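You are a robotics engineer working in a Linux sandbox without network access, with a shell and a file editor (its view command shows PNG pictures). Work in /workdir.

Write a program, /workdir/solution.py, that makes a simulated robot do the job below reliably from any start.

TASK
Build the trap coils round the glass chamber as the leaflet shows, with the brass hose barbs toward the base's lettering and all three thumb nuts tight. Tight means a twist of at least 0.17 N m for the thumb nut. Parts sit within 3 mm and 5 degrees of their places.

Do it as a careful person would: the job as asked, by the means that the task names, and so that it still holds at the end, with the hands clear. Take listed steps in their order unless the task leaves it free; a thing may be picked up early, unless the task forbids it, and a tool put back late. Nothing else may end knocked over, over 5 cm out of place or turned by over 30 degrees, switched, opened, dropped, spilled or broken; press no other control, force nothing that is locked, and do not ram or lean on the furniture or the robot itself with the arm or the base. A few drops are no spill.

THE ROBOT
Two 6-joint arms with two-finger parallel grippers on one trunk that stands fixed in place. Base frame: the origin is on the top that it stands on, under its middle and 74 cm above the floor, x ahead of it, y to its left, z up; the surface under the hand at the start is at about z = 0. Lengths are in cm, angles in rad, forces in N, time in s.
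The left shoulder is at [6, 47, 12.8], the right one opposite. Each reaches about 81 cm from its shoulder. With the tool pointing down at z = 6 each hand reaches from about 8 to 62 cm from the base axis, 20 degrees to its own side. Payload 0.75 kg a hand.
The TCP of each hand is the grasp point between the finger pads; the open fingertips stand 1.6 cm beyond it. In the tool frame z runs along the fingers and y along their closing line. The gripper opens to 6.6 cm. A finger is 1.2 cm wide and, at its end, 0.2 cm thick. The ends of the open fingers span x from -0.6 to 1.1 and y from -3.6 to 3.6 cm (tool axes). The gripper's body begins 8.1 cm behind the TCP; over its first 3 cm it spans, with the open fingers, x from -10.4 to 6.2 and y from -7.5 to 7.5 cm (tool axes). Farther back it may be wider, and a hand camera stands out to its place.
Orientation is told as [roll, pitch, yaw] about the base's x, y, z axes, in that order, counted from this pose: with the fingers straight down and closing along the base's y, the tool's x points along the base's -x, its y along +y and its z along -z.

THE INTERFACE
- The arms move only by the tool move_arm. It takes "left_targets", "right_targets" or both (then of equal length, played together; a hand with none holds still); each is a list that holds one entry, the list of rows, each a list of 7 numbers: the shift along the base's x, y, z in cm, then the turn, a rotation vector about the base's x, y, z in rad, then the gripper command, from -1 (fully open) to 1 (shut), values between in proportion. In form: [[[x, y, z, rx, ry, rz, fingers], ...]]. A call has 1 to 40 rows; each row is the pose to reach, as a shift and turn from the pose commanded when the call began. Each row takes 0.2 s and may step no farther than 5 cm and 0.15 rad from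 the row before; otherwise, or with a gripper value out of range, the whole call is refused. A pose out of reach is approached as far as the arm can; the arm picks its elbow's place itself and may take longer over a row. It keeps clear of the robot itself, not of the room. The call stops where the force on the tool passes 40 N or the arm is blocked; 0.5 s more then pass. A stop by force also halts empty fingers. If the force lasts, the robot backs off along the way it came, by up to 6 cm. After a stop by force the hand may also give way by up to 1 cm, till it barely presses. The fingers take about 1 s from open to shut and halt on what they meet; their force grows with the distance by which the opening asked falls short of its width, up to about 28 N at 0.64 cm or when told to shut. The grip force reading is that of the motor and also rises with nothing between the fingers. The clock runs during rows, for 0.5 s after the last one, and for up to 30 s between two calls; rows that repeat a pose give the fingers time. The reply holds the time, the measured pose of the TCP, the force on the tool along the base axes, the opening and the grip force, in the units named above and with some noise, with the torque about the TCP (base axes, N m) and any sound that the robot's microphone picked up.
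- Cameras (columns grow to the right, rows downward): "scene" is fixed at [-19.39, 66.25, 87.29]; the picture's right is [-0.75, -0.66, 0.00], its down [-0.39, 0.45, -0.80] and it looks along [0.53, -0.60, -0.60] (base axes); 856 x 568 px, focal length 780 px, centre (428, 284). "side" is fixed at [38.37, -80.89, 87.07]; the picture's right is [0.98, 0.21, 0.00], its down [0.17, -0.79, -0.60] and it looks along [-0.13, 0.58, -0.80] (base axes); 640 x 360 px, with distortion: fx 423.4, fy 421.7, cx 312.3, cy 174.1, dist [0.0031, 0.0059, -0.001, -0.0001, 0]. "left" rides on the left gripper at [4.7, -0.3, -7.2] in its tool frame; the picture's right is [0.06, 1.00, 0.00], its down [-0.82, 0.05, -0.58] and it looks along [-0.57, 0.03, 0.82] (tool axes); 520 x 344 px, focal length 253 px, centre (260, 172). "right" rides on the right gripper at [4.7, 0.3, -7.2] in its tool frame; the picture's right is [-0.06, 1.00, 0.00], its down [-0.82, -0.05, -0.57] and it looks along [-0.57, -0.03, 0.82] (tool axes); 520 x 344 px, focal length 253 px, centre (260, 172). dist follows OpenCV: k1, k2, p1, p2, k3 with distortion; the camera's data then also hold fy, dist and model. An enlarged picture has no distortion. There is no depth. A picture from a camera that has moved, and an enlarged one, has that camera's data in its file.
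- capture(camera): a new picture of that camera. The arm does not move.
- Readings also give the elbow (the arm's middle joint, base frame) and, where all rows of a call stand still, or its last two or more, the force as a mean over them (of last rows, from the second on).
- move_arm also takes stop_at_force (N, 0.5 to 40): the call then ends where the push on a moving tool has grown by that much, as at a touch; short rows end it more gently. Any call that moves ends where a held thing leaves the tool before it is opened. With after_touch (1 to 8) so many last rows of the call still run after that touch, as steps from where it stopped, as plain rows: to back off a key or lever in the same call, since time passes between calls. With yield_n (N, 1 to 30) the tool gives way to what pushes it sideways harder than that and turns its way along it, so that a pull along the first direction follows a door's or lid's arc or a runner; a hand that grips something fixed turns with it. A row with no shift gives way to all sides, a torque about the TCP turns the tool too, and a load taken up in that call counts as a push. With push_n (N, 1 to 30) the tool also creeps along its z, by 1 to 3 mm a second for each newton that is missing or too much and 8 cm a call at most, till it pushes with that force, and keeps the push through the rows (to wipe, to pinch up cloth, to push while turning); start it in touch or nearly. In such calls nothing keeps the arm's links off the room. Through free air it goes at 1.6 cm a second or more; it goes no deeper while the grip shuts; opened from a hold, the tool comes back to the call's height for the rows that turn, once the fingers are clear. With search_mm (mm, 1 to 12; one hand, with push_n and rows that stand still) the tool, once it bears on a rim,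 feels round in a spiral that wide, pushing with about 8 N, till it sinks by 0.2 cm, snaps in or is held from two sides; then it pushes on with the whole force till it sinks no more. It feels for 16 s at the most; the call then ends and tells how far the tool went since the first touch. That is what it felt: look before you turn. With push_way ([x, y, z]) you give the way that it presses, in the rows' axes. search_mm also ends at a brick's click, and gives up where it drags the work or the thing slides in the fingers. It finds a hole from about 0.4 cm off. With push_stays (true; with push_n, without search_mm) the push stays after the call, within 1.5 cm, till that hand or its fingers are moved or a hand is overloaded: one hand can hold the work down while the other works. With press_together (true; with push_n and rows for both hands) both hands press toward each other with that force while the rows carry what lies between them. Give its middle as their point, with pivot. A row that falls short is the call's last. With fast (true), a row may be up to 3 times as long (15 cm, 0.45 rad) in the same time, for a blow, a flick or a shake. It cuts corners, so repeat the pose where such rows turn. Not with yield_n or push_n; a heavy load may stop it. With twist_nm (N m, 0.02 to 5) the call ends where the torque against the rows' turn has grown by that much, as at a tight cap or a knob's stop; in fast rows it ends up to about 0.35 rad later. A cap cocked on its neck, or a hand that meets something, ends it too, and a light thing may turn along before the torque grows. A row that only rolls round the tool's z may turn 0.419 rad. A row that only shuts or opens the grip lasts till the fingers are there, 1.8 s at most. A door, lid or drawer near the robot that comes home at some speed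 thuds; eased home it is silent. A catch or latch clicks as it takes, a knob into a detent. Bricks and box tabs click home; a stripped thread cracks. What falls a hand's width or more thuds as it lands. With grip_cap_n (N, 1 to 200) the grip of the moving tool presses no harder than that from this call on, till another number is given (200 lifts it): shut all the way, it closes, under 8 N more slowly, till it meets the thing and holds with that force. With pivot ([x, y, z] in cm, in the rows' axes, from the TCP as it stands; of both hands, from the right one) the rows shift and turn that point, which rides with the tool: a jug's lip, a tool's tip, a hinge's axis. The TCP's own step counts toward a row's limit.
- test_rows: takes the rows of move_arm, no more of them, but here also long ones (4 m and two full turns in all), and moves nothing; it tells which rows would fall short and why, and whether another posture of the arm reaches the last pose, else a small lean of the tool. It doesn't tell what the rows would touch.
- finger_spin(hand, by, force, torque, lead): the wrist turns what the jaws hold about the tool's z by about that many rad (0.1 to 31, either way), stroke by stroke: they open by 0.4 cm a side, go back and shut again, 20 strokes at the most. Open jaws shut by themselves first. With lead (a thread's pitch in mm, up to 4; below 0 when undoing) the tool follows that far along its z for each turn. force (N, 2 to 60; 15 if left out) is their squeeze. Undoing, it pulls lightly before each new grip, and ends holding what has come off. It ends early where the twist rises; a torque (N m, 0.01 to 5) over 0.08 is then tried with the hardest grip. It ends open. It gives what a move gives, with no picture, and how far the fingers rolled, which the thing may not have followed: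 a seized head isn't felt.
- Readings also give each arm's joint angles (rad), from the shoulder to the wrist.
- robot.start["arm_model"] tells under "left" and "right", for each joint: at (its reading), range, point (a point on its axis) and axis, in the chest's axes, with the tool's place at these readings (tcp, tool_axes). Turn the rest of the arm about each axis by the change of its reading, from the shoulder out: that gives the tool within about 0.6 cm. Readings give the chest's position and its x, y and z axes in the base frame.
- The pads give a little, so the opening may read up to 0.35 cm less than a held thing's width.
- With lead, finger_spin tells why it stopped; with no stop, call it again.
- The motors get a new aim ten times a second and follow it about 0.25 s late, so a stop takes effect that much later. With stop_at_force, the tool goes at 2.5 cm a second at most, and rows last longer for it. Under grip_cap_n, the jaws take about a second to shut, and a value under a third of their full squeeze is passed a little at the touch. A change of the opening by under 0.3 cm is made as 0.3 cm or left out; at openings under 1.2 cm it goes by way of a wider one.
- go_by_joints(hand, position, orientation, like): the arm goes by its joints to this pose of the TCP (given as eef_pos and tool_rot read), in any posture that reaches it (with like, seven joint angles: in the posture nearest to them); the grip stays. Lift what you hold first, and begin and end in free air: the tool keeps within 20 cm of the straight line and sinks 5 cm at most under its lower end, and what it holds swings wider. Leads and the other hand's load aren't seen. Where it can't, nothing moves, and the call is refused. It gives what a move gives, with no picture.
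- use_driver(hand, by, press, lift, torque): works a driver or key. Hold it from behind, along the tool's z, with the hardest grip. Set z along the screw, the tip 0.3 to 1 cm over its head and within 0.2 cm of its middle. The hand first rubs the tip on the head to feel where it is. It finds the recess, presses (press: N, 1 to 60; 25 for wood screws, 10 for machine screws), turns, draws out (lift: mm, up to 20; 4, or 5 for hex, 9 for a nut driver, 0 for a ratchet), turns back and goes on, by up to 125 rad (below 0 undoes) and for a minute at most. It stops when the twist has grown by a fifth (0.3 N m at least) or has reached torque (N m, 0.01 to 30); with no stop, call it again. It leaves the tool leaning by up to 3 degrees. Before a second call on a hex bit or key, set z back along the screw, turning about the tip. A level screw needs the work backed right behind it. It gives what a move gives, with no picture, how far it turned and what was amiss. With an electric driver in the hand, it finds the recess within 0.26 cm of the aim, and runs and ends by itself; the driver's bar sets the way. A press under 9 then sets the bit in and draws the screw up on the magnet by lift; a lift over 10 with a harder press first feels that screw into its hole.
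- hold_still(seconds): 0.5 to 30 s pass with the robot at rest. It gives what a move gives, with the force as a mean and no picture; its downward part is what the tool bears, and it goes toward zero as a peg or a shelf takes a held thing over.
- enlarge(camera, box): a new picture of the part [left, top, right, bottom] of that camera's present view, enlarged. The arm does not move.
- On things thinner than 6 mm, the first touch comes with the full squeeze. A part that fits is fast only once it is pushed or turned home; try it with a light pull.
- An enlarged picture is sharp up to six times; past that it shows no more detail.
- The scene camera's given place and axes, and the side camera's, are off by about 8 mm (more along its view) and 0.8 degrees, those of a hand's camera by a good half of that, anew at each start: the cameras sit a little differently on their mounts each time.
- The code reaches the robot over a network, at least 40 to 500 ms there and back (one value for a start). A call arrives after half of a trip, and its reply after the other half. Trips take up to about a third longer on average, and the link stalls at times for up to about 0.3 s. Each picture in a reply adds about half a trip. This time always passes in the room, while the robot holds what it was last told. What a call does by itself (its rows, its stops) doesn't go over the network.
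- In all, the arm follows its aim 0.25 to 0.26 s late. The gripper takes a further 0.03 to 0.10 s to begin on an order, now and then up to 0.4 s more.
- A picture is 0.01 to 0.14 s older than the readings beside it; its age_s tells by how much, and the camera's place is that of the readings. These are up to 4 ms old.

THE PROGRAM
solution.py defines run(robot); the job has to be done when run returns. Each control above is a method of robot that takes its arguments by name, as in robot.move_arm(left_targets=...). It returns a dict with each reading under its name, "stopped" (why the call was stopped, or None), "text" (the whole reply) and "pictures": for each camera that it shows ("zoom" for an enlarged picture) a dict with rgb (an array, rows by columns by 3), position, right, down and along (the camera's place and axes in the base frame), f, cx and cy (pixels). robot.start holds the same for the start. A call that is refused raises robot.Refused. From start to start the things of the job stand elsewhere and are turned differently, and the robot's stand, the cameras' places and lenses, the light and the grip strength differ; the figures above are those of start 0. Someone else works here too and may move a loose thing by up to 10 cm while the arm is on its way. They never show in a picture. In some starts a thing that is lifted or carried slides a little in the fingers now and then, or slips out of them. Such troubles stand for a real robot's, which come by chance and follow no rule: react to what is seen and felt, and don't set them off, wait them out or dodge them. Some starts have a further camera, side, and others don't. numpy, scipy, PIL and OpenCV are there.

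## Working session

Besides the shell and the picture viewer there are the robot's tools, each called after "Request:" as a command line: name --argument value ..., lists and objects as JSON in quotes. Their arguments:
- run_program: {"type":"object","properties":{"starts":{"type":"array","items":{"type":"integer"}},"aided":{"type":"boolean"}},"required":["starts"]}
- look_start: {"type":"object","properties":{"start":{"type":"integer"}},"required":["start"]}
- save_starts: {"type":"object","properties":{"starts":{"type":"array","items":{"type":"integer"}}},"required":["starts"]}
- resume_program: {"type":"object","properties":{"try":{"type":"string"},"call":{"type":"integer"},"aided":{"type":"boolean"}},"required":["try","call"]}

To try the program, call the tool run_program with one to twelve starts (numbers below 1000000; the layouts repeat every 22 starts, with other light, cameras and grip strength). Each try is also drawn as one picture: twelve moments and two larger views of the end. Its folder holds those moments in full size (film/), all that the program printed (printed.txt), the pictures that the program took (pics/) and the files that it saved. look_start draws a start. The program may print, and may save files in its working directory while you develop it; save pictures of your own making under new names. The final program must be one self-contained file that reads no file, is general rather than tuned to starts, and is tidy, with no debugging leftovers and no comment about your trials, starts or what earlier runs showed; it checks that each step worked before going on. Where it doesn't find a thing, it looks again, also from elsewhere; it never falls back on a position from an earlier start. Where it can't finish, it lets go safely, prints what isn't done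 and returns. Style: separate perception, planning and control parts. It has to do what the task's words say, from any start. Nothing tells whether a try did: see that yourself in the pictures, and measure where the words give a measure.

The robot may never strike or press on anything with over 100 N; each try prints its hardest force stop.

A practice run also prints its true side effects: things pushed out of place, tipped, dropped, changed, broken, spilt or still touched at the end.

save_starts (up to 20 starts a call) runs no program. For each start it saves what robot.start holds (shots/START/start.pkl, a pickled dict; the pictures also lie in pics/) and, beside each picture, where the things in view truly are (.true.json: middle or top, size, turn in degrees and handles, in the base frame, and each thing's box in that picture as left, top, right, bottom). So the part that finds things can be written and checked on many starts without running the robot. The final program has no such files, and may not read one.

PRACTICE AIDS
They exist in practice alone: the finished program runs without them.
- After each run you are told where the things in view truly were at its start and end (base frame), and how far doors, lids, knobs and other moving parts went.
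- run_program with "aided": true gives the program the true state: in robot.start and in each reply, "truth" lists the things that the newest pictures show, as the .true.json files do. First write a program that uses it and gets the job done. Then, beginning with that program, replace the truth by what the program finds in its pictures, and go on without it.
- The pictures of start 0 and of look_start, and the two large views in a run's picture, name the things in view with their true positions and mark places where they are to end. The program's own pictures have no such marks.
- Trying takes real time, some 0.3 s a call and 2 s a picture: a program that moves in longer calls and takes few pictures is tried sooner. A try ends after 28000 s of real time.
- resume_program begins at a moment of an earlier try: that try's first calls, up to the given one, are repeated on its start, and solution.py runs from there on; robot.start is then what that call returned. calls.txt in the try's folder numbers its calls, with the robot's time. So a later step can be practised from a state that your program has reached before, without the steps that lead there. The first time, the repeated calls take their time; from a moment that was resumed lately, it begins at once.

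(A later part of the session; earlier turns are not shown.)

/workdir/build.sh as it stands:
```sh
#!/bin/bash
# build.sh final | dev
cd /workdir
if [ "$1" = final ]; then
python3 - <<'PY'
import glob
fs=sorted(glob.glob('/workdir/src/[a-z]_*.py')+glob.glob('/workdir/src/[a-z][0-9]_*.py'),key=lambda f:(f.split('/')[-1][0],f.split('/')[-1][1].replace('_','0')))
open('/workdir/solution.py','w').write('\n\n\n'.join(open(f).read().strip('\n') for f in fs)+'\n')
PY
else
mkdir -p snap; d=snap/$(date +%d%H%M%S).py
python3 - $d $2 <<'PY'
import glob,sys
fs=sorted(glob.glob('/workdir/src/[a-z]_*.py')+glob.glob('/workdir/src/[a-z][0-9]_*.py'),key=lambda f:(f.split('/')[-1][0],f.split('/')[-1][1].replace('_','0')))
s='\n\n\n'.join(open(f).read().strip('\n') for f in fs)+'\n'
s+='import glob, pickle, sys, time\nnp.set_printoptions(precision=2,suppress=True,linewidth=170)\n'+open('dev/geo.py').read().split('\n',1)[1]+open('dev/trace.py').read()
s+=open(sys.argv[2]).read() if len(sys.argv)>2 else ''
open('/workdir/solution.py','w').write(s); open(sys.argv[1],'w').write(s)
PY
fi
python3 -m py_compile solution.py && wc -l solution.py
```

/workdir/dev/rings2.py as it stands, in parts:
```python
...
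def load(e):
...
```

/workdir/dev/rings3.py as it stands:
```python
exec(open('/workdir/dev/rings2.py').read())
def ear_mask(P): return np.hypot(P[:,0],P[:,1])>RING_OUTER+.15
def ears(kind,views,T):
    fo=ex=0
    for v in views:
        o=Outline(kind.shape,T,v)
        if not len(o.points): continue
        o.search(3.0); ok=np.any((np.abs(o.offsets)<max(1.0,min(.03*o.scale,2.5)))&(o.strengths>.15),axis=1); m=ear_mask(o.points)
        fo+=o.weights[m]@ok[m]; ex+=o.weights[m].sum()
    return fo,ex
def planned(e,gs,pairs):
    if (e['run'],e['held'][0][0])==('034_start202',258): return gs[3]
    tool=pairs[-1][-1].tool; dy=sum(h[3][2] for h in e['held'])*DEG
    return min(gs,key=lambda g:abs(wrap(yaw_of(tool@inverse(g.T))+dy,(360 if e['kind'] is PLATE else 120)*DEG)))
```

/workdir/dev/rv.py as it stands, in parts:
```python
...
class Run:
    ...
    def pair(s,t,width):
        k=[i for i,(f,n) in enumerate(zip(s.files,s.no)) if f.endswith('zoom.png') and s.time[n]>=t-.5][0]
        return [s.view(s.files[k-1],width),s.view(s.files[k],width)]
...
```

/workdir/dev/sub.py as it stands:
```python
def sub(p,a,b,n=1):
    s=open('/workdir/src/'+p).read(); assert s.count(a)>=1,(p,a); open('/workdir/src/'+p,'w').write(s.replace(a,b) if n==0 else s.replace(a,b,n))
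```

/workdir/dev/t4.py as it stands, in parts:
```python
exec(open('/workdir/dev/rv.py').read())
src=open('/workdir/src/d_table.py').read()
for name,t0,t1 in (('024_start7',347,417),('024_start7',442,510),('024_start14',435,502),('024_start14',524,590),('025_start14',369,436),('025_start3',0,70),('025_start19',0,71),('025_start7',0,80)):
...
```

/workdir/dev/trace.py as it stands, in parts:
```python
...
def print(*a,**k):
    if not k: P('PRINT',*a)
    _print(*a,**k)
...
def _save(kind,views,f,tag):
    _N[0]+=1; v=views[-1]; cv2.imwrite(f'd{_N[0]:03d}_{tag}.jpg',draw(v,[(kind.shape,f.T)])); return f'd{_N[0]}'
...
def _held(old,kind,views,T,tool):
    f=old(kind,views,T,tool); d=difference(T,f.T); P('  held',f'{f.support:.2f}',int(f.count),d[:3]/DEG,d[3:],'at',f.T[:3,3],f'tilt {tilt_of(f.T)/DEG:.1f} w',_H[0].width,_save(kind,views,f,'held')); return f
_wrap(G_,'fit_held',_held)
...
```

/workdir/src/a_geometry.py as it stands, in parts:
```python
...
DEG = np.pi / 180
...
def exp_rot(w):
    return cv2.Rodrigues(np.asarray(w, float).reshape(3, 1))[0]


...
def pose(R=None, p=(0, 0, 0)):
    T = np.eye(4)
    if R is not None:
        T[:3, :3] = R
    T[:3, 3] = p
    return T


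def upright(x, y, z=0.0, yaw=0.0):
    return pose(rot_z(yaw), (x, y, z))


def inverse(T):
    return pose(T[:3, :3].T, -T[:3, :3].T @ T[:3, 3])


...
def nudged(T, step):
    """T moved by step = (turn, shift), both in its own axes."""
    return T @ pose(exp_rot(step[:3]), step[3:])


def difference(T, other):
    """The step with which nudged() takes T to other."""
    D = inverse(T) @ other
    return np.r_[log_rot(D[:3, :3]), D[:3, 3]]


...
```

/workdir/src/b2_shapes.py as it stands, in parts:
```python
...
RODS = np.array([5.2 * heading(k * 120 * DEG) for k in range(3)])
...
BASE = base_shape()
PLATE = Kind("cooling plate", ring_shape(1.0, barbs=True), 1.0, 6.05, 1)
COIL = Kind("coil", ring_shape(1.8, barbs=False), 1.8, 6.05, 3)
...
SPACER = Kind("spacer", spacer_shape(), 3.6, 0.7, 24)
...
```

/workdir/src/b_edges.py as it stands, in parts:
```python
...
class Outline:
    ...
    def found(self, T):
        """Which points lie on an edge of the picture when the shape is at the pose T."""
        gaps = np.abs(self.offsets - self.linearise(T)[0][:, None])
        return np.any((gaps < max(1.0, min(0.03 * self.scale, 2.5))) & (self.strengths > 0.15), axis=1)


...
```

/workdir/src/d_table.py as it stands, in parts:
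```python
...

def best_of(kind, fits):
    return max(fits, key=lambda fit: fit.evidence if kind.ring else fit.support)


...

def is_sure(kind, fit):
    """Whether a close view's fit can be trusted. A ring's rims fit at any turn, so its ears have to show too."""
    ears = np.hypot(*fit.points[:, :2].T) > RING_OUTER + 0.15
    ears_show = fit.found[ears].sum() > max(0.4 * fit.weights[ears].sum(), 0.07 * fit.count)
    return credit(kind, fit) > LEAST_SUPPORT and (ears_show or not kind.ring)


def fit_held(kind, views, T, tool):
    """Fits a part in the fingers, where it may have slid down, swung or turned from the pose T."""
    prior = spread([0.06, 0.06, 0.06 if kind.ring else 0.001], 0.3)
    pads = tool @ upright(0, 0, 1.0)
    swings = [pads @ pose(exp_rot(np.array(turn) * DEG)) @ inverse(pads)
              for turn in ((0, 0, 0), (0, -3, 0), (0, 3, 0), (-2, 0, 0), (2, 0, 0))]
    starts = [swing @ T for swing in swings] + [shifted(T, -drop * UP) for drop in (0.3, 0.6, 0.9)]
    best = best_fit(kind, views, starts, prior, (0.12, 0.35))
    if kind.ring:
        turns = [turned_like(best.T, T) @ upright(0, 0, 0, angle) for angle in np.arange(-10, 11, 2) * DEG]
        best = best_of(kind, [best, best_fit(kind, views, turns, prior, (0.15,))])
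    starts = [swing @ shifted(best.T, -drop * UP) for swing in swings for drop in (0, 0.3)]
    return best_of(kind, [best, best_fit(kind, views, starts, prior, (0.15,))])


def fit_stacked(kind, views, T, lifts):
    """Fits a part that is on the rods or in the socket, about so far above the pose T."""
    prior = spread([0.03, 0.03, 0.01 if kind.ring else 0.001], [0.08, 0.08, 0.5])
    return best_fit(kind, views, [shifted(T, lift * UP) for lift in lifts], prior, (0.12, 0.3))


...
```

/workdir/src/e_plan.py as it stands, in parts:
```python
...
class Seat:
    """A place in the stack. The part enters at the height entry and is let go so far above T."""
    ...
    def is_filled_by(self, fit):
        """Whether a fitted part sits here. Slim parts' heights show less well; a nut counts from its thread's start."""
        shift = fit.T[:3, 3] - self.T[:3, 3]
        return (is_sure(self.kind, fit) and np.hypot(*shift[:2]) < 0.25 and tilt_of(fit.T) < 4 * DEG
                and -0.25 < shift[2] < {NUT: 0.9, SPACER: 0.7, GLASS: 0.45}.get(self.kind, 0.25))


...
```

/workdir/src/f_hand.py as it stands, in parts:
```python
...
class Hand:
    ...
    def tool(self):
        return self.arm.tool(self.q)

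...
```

```bash
cd /workdir && cat > /tmp/e.py <<'EOF'
exec(open('/workdir/dev/sub.py').read())
s=open('/workdir/src/d_table.py').read()
a=s.index('def best_of('); b=s.index('def is_sure('); c=s.index('def fit_held(')
s=s[:a]+s[b:c]+s[a:b].replace("key=lambda fit: fit.evidence if kind.ring else fit.support","key=lambda fit: (is_sure(kind, fit), fit.evidence) if kind.ring else fit.support")+s[c:]
open('/workdir/src/d_table.py','w').write(s)
EOF
python3 /tmp/e.py
cat > /tmp/b.py <<'EOF'
exec(open('/workdir/dev/rings3.py').read())
rng=np.random.default_rng(2)
ref=sorted(sum((pickle.load(open(f'/tmp/ringref{k}.pkl','rb')) for k in (0,1)),[]),key=lambda r:r[0])
hard=[r for r in ref if r[2][2][3]<66]
def earsf(f):
    m=ear_mask(f.points); return f.found[m].sum(),f.weights[m].sum()
for i,gT,out in hard[int(sys.argv[1])::2]:
    e=ALL[i]; r,gs,pairs=load(e); kind=e['kind']; res=[]
    for k in (0,)*10+(1,2)*3:
        vs=pairs[k]; tool=vs[-1].tool; good=tool@out[2][5]
        if k==0: T=tool@inverse(gT)@pose(exp_rot(rng.normal(0,.8*DEG,3)),rng.normal(0,.06,3))
        else: T=nudged(good,np.r_[rng.normal(0,1*DEG,2),rng.normal(0,2.5*DEG),rng.normal(0,.1,3)])
        f=fit_held(kind,vs,T,tool); a,b=earsf(f)
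        res.append(f'{difference(good,f.T)[2]/DEG:4.1f}{"" if is_sure(kind,f) else "?"}')
    print('H',i,e['run'],kind.name[:4],e['lean'],' '.join(res),flush=True)
for i,gT,out in ref[int(sys.argv[1])::2]:
    e=ALL[i]; r=load(e)[0]; kind=e['kind']; w,c=r.pair(e['stacked'][0],2.7)
    z=round(e['end'][2]-(.95 if e['end'][2]<2 else .15 if kind is COIL else .05),2)
    st=[(PLATE,1.0),(COIL,2.0),(COIL,7.4)]
    w.blockers+=[(BASE,np.eye(4),-.03)]+[(k.shape,upright(0,0,h),-.03) for k,h in st if h<z-.1]+[(SPACER.shape,upright(x,y,3.8),-.03) for x,y,_ in RODS if z>5]; c.blockers=w.blockers
    vs=[w,c] if np.linalg.norm(difference(w.camera,c.camera)[3:])<.025 else [c]
    f=fit_stacked(kind,vs,upright(0,0,z),(0,.4,.9)); a,b=earsf(f)
    print('S',f'{a/b:.2f} {a/f.count:.2f}',i,e['run'],kind.name[:4],z,f'{f.support:.2f}/{f.count:.0f} dz {f.T[2,3]-z:.2f}',Seat('',kind,upright(0,0,z)).is_filled_by(f),flush=True)
EOF
export OMP_NUM_THREADS=1 OPENBLAS_NUM_THREADS=1; time (python3 /tmp/b.py 0 > /tmp/b0.txt & python3 /tmp/b.py 1 > /tmp/b1.txt; wait); cat /tmp/b?.txt | grep ^H;  cat /tmp/b?.txt | grep ^S | sort -k2 -n | head -8; cat /tmp/b?.txt | grep ^S | sort -k3 -n | head -4; grep -h False /tmp/b?.txt
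```

```text
H 1 030_start24 coil -12.0 -0.2 -0.1 -0.4 -0.2 -0.1 -0.2 -0.2 -0.1 -0.1 -0.1 -0.1  0.0 -0.1 -0.0 -0.1 -0.0
H 10 030_start26 coil -12.0  0.2  0.2  0.2  0.2  0.2  0.2  0.2  0.2  0.2  0.2  0.0  0.0  0.0 -0.0  0.0 -0.0
H 24 030_start31 coil -12.0 -0.0 -0.2 -0.2 -0.2 -0.0 -0.0 -0.1 -0.0 -0.2 -0.0 -0.2  0.0  0.4  0.0 -0.0  0.0
H 32 030_start34 coil -12.0 -0.3 -0.0 -0.3 -0.0 -0.2 -0.0 -0.0  0.0 -0.3 -0.0  0.0  0.1  0.1 -0.0 -0.0  0.0
H 49 030_start39 coil -12.0 -0.2 -0.2 -0.2 -0.2 -0.3 -0.2 -0.2 -0.2 -0.3 -0.2 -0.0 -0.1 -0.1 -0.0  0.0 -0.7
H 67 032_start41 coil 12.0  0.2  0.1  0.1  0.1  0.1  0.1  0.2  0.1  0.1  0.1  0.0  0.0  0.0  0.0  0.0  0.0
H 88 032_start54 coil -12.0 -0.2 -0.2 -0.2 -0.2 -0.2 -0.2 -0.2 -0.2 -0.2 -0.2 -0.1 -0.0 -0.1 -0.0 -0.1 -0.0
H 94 032_start55 coil 24.0  0.2  0.1 -0.3 -0.2 -0.2 -0.2  0.1  0.2 -0.3  0.2 -0.2 -0.0 -0.0  0.0 -0.0  0.0
H 97 032_start57 coil -12.0 -0.3 -0.2  0.5 -0.2 -0.2 -0.2 -0.1 -0.2 -0.2 -0.2 -0.2 -0.0  0.0 -0.0  0.0  0.0
H 111 034_start1213 coil -12.0 -0.4 -0.4 -0.4 -0.4 -0.4 -0.4 -0.4 -0.4 -0.6 -0.4 -0.3 -0.0 -0.2 -0.1 -0.3 -0.0
H 131 034_start1723 coil -12.0 -0.5 -0.5 -0.5 -0.5 -0.5 -0.5 -0.5 -0.5 -0.5 -0.5 -0.2 -0.0 -0.2  0.0 -0.2 -0.0
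H 145 034_start202 coil -12.0 -0.1 -0.1 -0.1  0.4 -0.1 -0.1 -0.1 -0.1 -0.1  0.5  0.3  0.3 -0.1  0.0  0.6 -0.0
H 5 030_start25 coil -12.0  0.2  0.1  0.2  0.2  0.2 -0.0  0.2  0.2  0.2  0.3  0.1  0.0  0.1  0.0  0.1 -0.2
H 19 030_start29 coil -12.0 -0.9 -0.9 -0.9 -0.9 -0.9 -0.9 -0.8 -0.9 -0.9 -0.9 -0.0 -0.1 -0.0 -0.0  0.0 -0.1
H 28 030_start33 coil -12.0  0.0  0.0  0.0  0.0  0.0  0.0  0.0  0.0  0.0  0.0  0.1 -0.0  0.1  0.0  0.1 -0.0
H 44 030_start38 coil -12.0 -0.1 -0.1 -0.1 -0.1 -0.1 -0.1 -0.1 -0.2 -0.1 -0.1  0.0  0.0  0.0  0.0  0.0  0.0
H 61 032_start40 coil -12.0 -0.0 -0.0 -0.0 -0.0 -0.0  0.1 -0.0 -0.0  0.1 -0.0 -0.0 -0.0 -0.0 -0.0 -0.0  0.2
H 70 032_start44 coil -12.0 -0.1 -0.1 -0.1 -0.1 -0.1 -0.1 -0.1 -0.1 -0.1 -0.1  0.0 -0.0 -0.6 -0.0  0.4  0.0
H 93 032_start55 coil -12.0 -0.3 -0.5 -0.3 -0.3 -0.3 -0.3 -0.4 -0.2 -0.4 -0.4  0.0  0.0  0.0 -0.0 -0.7 -0.1
H 95 032_start55 cool -12.0  0.3  0.3  0.3  0.3  0.2  0.3  0.3  0.3  0.3  0.3  0.1  0.0  0.0  0.0  0.0  0.0
H 101 032_start60 coil -12.0 -0.0 -0.0  0.0 -0.0 -0.0  0.0  0.0  0.0 -0.0 -0.0  0.0 -0.1 -0.1 -0.0 -0.1  0.0
H 119 034_start1417 coil -12.0  0.1 -0.1 -0.0  0.0  0.1  0.0 -0.0 -0.0 -0.0  0.1 -0.0 -0.0 -0.0 -0.0 -0.0 -0.0
H 141 034_start1927 coil -12.0 -0.1 -0.1 -0.3 -0.1 -0.1 -0.1 -0.3 -0.0 -0.1 -0.1  0.0  0.0  0.0 -0.0  0.0 -0.0
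H 147 034_start2029 coil -12.0 -0.4 -0.8 -0.8 -0.4 -0.4 -0.1 -0.8 -0.5 -0.4 -0.8 -0.5 -0.0 -0.0  0.0 -0.5 -0.4
S 0.13 0.04 145 034_start202 coil 2.0 0.53/244 dz -0.03 False
S 0.61 0.26 87 032_start54 cool 1.0 0.80/255 dz -0.03 True
S 0.66 0.34 120 034_start1417 coil 7.4 0.70/309 dz -0.01 True
S 0.67 0.25 115 034_start1315 coil 2.0 0.75/135 dz 0.03 True
S 0.67 0.28 139 034_start1927 cool 1.0 0.81/257 dz 0.03 True
S 0.67 0.34 54 032_start18 coil 7.4 0.71/327 dz -0.02 True
S 0.68 0.31 7 030_start25 cool 9.2 0.83/274 dz 0.02 True
S 0.68 0.31 72 032_start44 cool 9.2 0.82/290 dz -0.02 True
S 0.13 0.04 145 034_start202 coil 2.0 0.53/244 dz -0.03 False
S 0.88 0.20 95 032_start55 cool 9.2 0.93/189 dz 0.01 True
S 0.76 0.21 13 030_start27 cool 1.0 0.82/208 dz -0.02 True
S 0.76 0.22 150 034_start606 cool 1.0 0.84/196 dz -0.00 True
S 0.13 0.04 145 034_start202 coil 2.0 0.53/244 dz -0.03 False
real	2m34.454s
user	4m58.210s
sys	0m0.671s
```

```bash
cd /workdir && grep -h "TAKE" runs/03[024]_*/out.txt | awk '{for(i=1;i<=NF;i++) if($i=="cost") c=$(i+1); if (c>2.0) print}' | cut -c1-190 | head -20; echo; grep -H "TAKE right thumb" runs/030_start26/out.txt runs/034_start1825/out.txt runs/034_start606/out.txt | cut -c1-220; echo; awk '$2>1250 && $2<1700' runs/033_start202/calls.txt | awk '{print $4}' | uniq -c | awk '$2=="test_rows"' | head; python3 - <<'EOF'
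import cv2,numpy as np
a=[cv2.imread(f'/workdir/runs/033_start202/film/{n}.png') for n in('00_0s','08_1257s')]
print(a[0].shape)
h,w=a[0].shape[:2]
cv2.imwrite('/tmp/m.png',np.hstack([cv2.resize(i[int(.25*h):int(.65*h),int(.6*w):int(.95*w)],(480,366),interpolation=cv2.INTER_CUBIC) for i in a]))
EOF
```

```text
[320] TAKE right spacer [15.18  5.73] cost 2.01 lean 24 part in tool [-0.83  0.    3.31] q [  45.   45.   69.  -22.   49. -124.] end [-2.6   4.5   3.85] tests 0 0
[995] TAKE right thumb nut [13.24  1.82] cost 5.33 lean 20 part in tool [-0.14  0.    1.94] q [ 43.  58.  48. -18.  84. -59.] end [-2.6 -4.5 10.7] tests 0 0
[460] TAKE right coil [  3.37 -35.02] cost 2.70 lean 12 part in tool [ 0.15 -3.15  2.05] q [ -2.  23. 109.  -8.  59. -30.] end [0.   0.   7.55] tests 0 0
[381] TAKE right spacer [13.3   0.26] cost 3.19 lean 12 part in tool [-0.31  0.    3.41] q [  37.   46.   67.  -12.   64. -107.] end [-2.6  -4.5   3.85] tests 0 0
[437] TAKE right coil [  5.18 -35.44] cost 2.26 lean 12 part in tool [0.15 3.15 2.05] q [  -4.   22.  110.  -12.   40. -127.] end [0.   0.   7.55] tests 0 0
[431] TAKE right spacer [18.46 20.08] cost 2.34 lean -35 part in tool [1.68 0.   3.12] q [ 52.  65.  35. -26.  53.  48.] end [-2.6  -4.5   3.85] tests 0 0
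[977] TAKE right thumb nut [ 15.37 -33.32] cost 3.16 lean 20 part in tool [-0.14  0.    1.94] q [  -3.   28.  102.  -17.   33. -140.] end [-2.6 -4.5 10.7] tests 0 0
[507] TAKE left spacer [23.85 28.88] cost 3.74 lean -35 part in tool [1.68 0.   3.12] q [-44.  66.  34.  33.  64. -70.] end [-15.  18.   0.] tests 0 0
[400] TAKE right spacer [11.07 28.54] cost 2.18 lean -35 part in tool [1.68 0.   3.12] q [54. 66. 35.  5. 45. -8.] end [-2.6  -4.5   3.85] tests 0 0
[236] TAKE right glass chamber [-12.92 -33.83] cost 3.58 lean 10 part in tool [-0.83  0.    6.86] q [ -5. -18. 140. -12.  59. -89.] end [0.   0.   1.05] tests 6 6
[384] TAKE right spacer [15.02  4.18] cost 2.60 lean 24 part in tool [-0.83  0.    3.31] q [ 45.  51.  59. -26.  66. -95.] end [-2.6  -4.5   3.85] tests 0 0
[448] TAKE right spacer [11.09 28.6 ] cost 2.21 lean -35 part in tool [1.68 0.   3.12] q [54. 66. 34.  5. 45. -8.] end [-2.6  -4.5   3.85] tests 0 0
[619] TAKE left spacer [22.88 26.21] cost 3.22 lean -24 part in tool [1.23 0.   3.31] q [-39.  64.  34.  11.  60. -29.] end [-20.  20.   0.] tests 0 0
[604] TAKE right spacer [13.31  0.32] cost 3.04 lean 12 part in tool [-0.31  0.    3.41] q [  38.   46.   67.  -12.   64. -107.] end [-2.6  -4.5   3.85] tests 0 0
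[663] TAKE right coil [  5.21 -35.4 ] cost 2.62 lean 24 part in tool [ 0.04 -3.15  2.08] q [  3.  25. 109. -26.  58. -53.] end [0.   0.   7.55] tests 0 0
[518] TAKE right cooling plate [-12.54 -34.74] cost 3.40 lean 24 part in tool [ 0.12 -3.15  1.9 ] q [  2.   5. 136. -13.  60. -21.] end [0.   0.   9.25] tests 54 27
[612] TAKE left spacer [23.81 28.83] cost 3.49 lean -35 part in tool [1.68 0.   3.12] q [-45.  66.  35.  33.  64. -70.] end [-15.  18.   0.] tests 0 0
[494] TAKE right spacer [13.27  0.29] cost 3.08 lean 12 part in tool [-0.31  0.    3.41] q [  37.   46.   67.  -12.   64. -107.] end [-2.6  -4.5   3.85] tests 0 0
[555] TAKE right coil [  5.18 -35.44] cost 2.27 lean 12 part in tool [0.15 3.15 2.05] q [  -4.   22.  110.  -13.   41. -127.] end [0.   0.   7.55] tests 0 0
[424] TAKE right coil [  3.37 -34.96] cost 2.63 lean 24 part in tool [0.04 3.15 2.08] q [  3.  28. 104. -28.  57. -60.] end [0.   0.   7.55] tests 0 0

runs/030_start26/out.txt:[692] TAKE right thumb nut [-14.45   0.66] cost 0.04 lean 0 part in tool [0.2 0.  1.9] q [ 63.  19. 113.  -0.  48. -56.] end [ 5.2  0.  10.7] tests 8 4
runs/030_start26/out.txt:[900] TAKE right thumb nut [  2.17 -11.24] cost 0.06 lean 0 part in tool [0.2 0.  1.9] q [ 28.  24. 105.  -0.  51.  58.] end [-2.6  4.5 10.7] tests 9 4
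runs/030_start26/out.txt:[1101] TAKE right thumb nut [-15.01 -29.26] cost 1.11 lean 20 part in tool [-0.14  0.    1.94] q [  2.   3. 136.  -5.  60.  -9.] end [-2.6 -4.5 10.7] tests 9 3
runs/030_start26/out.txt:[1204] TAKE right thumb nut [-15.68 -19.28] cost 0.27 lean 10 part in tool [0.03 0.   1.94] q [ 36.  -1. 138.  -2.  53.  -7.] end [-2.6 -4.5 10.7] tests 15 12
runs/034_start1825/out.txt:[1038] TAKE right thumb nut [ -6.78 -26.88] cost 0.02 lean 0 part in tool [0.2 0.  1.9] q [  3.   3. 133.   0.  44.   3.] end [ 5.2  0.  10.7] tests 16 10
runs/034_start1825/out.txt:[1275] TAKE right thumb nut [ 14.98 -33.32] cost 0.74 lean 20 part in tool [-0.14  0.    1.94] q [  2.  35.  90. -25.  53. -88.] end [-2.6  4.5 10.7] tests 19 5
runs/034_start1825/out.txt:[1519] TAKE right thumb nut [-14.   -28.84] cost 0.82 lean 20 part in tool [-0.14  0.    1.94] q [  3.   5. 134.  -4.  60.  -9.] end [-2.6 -4.5 10.7] tests 13 6
runs/034_start606/out.txt:[790] TAKE right thumb nut [-10.17 -20.16] cost 0.01 lean 0 part in tool [0.2 0.  1.9] q [ 23.  -1. 136.  -0.  44.  -7.] end [ 5.2  0.  10.7] tests 27 12
runs/034_start606/out.txt:[874] TAKE right thumb nut [ -2.69 -23.17] cost 0.01 lean 0 part in tool [0.2 0.  1.9] q [ 11.  10. 124.  -0.  45.  -4.] end [ 5.2  0.  10.7] tests 16 8
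runs/034_start606/out.txt:[1078] TAKE right thumb nut [-14.07 -26.51] cost 0.64 lean 20 part in tool [-0.14  0.    1.94] q [  4.   5. 134.   2.  61.   3.] end [-2.6  4.5 10.7] tests 21 6
runs/034_start606/out.txt:[1264] TAKE right thumb nut [ 23.04 -24.5 ] cost 0.74 lean 10 part in tool [0.03 0.   1.94] q [-0. 51. 59. 11. 70. 86.] end [-2.6 -4.5 10.7] tests 0 0

     12 test_rows
     18 test_rows
     15 test_rows
      5 test_rows
(400, 640, 3)
```

View /tmp/m.png

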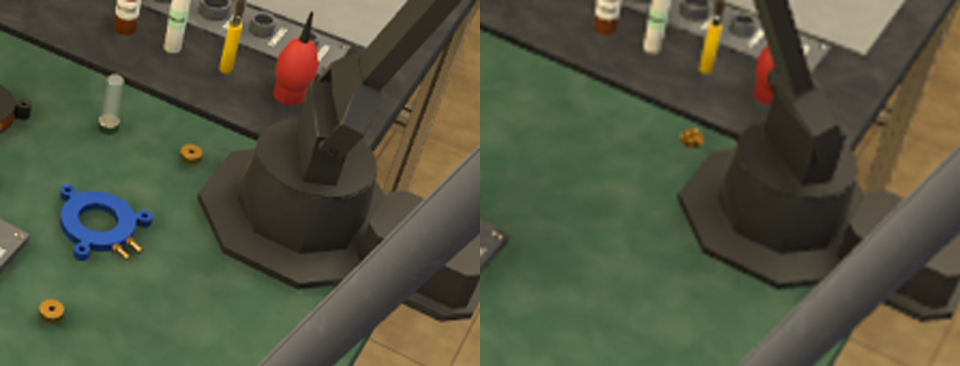

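```bash
cd /workdir && rm -rf snap/src_035 && cp -r src snap/src_035 && python3 - <<'EOF'
s=open('/workdir/dev/trace.py').read()
s=s.replace("""w',_H[0].width,_save(kind,views,f,'held'))""","""w',_H[0].width,_save(kind,views,f,'held'),'' if is_sure(kind,f) else 'UNSURE')""")
open('/workdir/dev/trace.py','w').write(s)
EOF
./build.sh dev; awk 'length>120' src/*.py | head
```

```text
2392 solution.py
```

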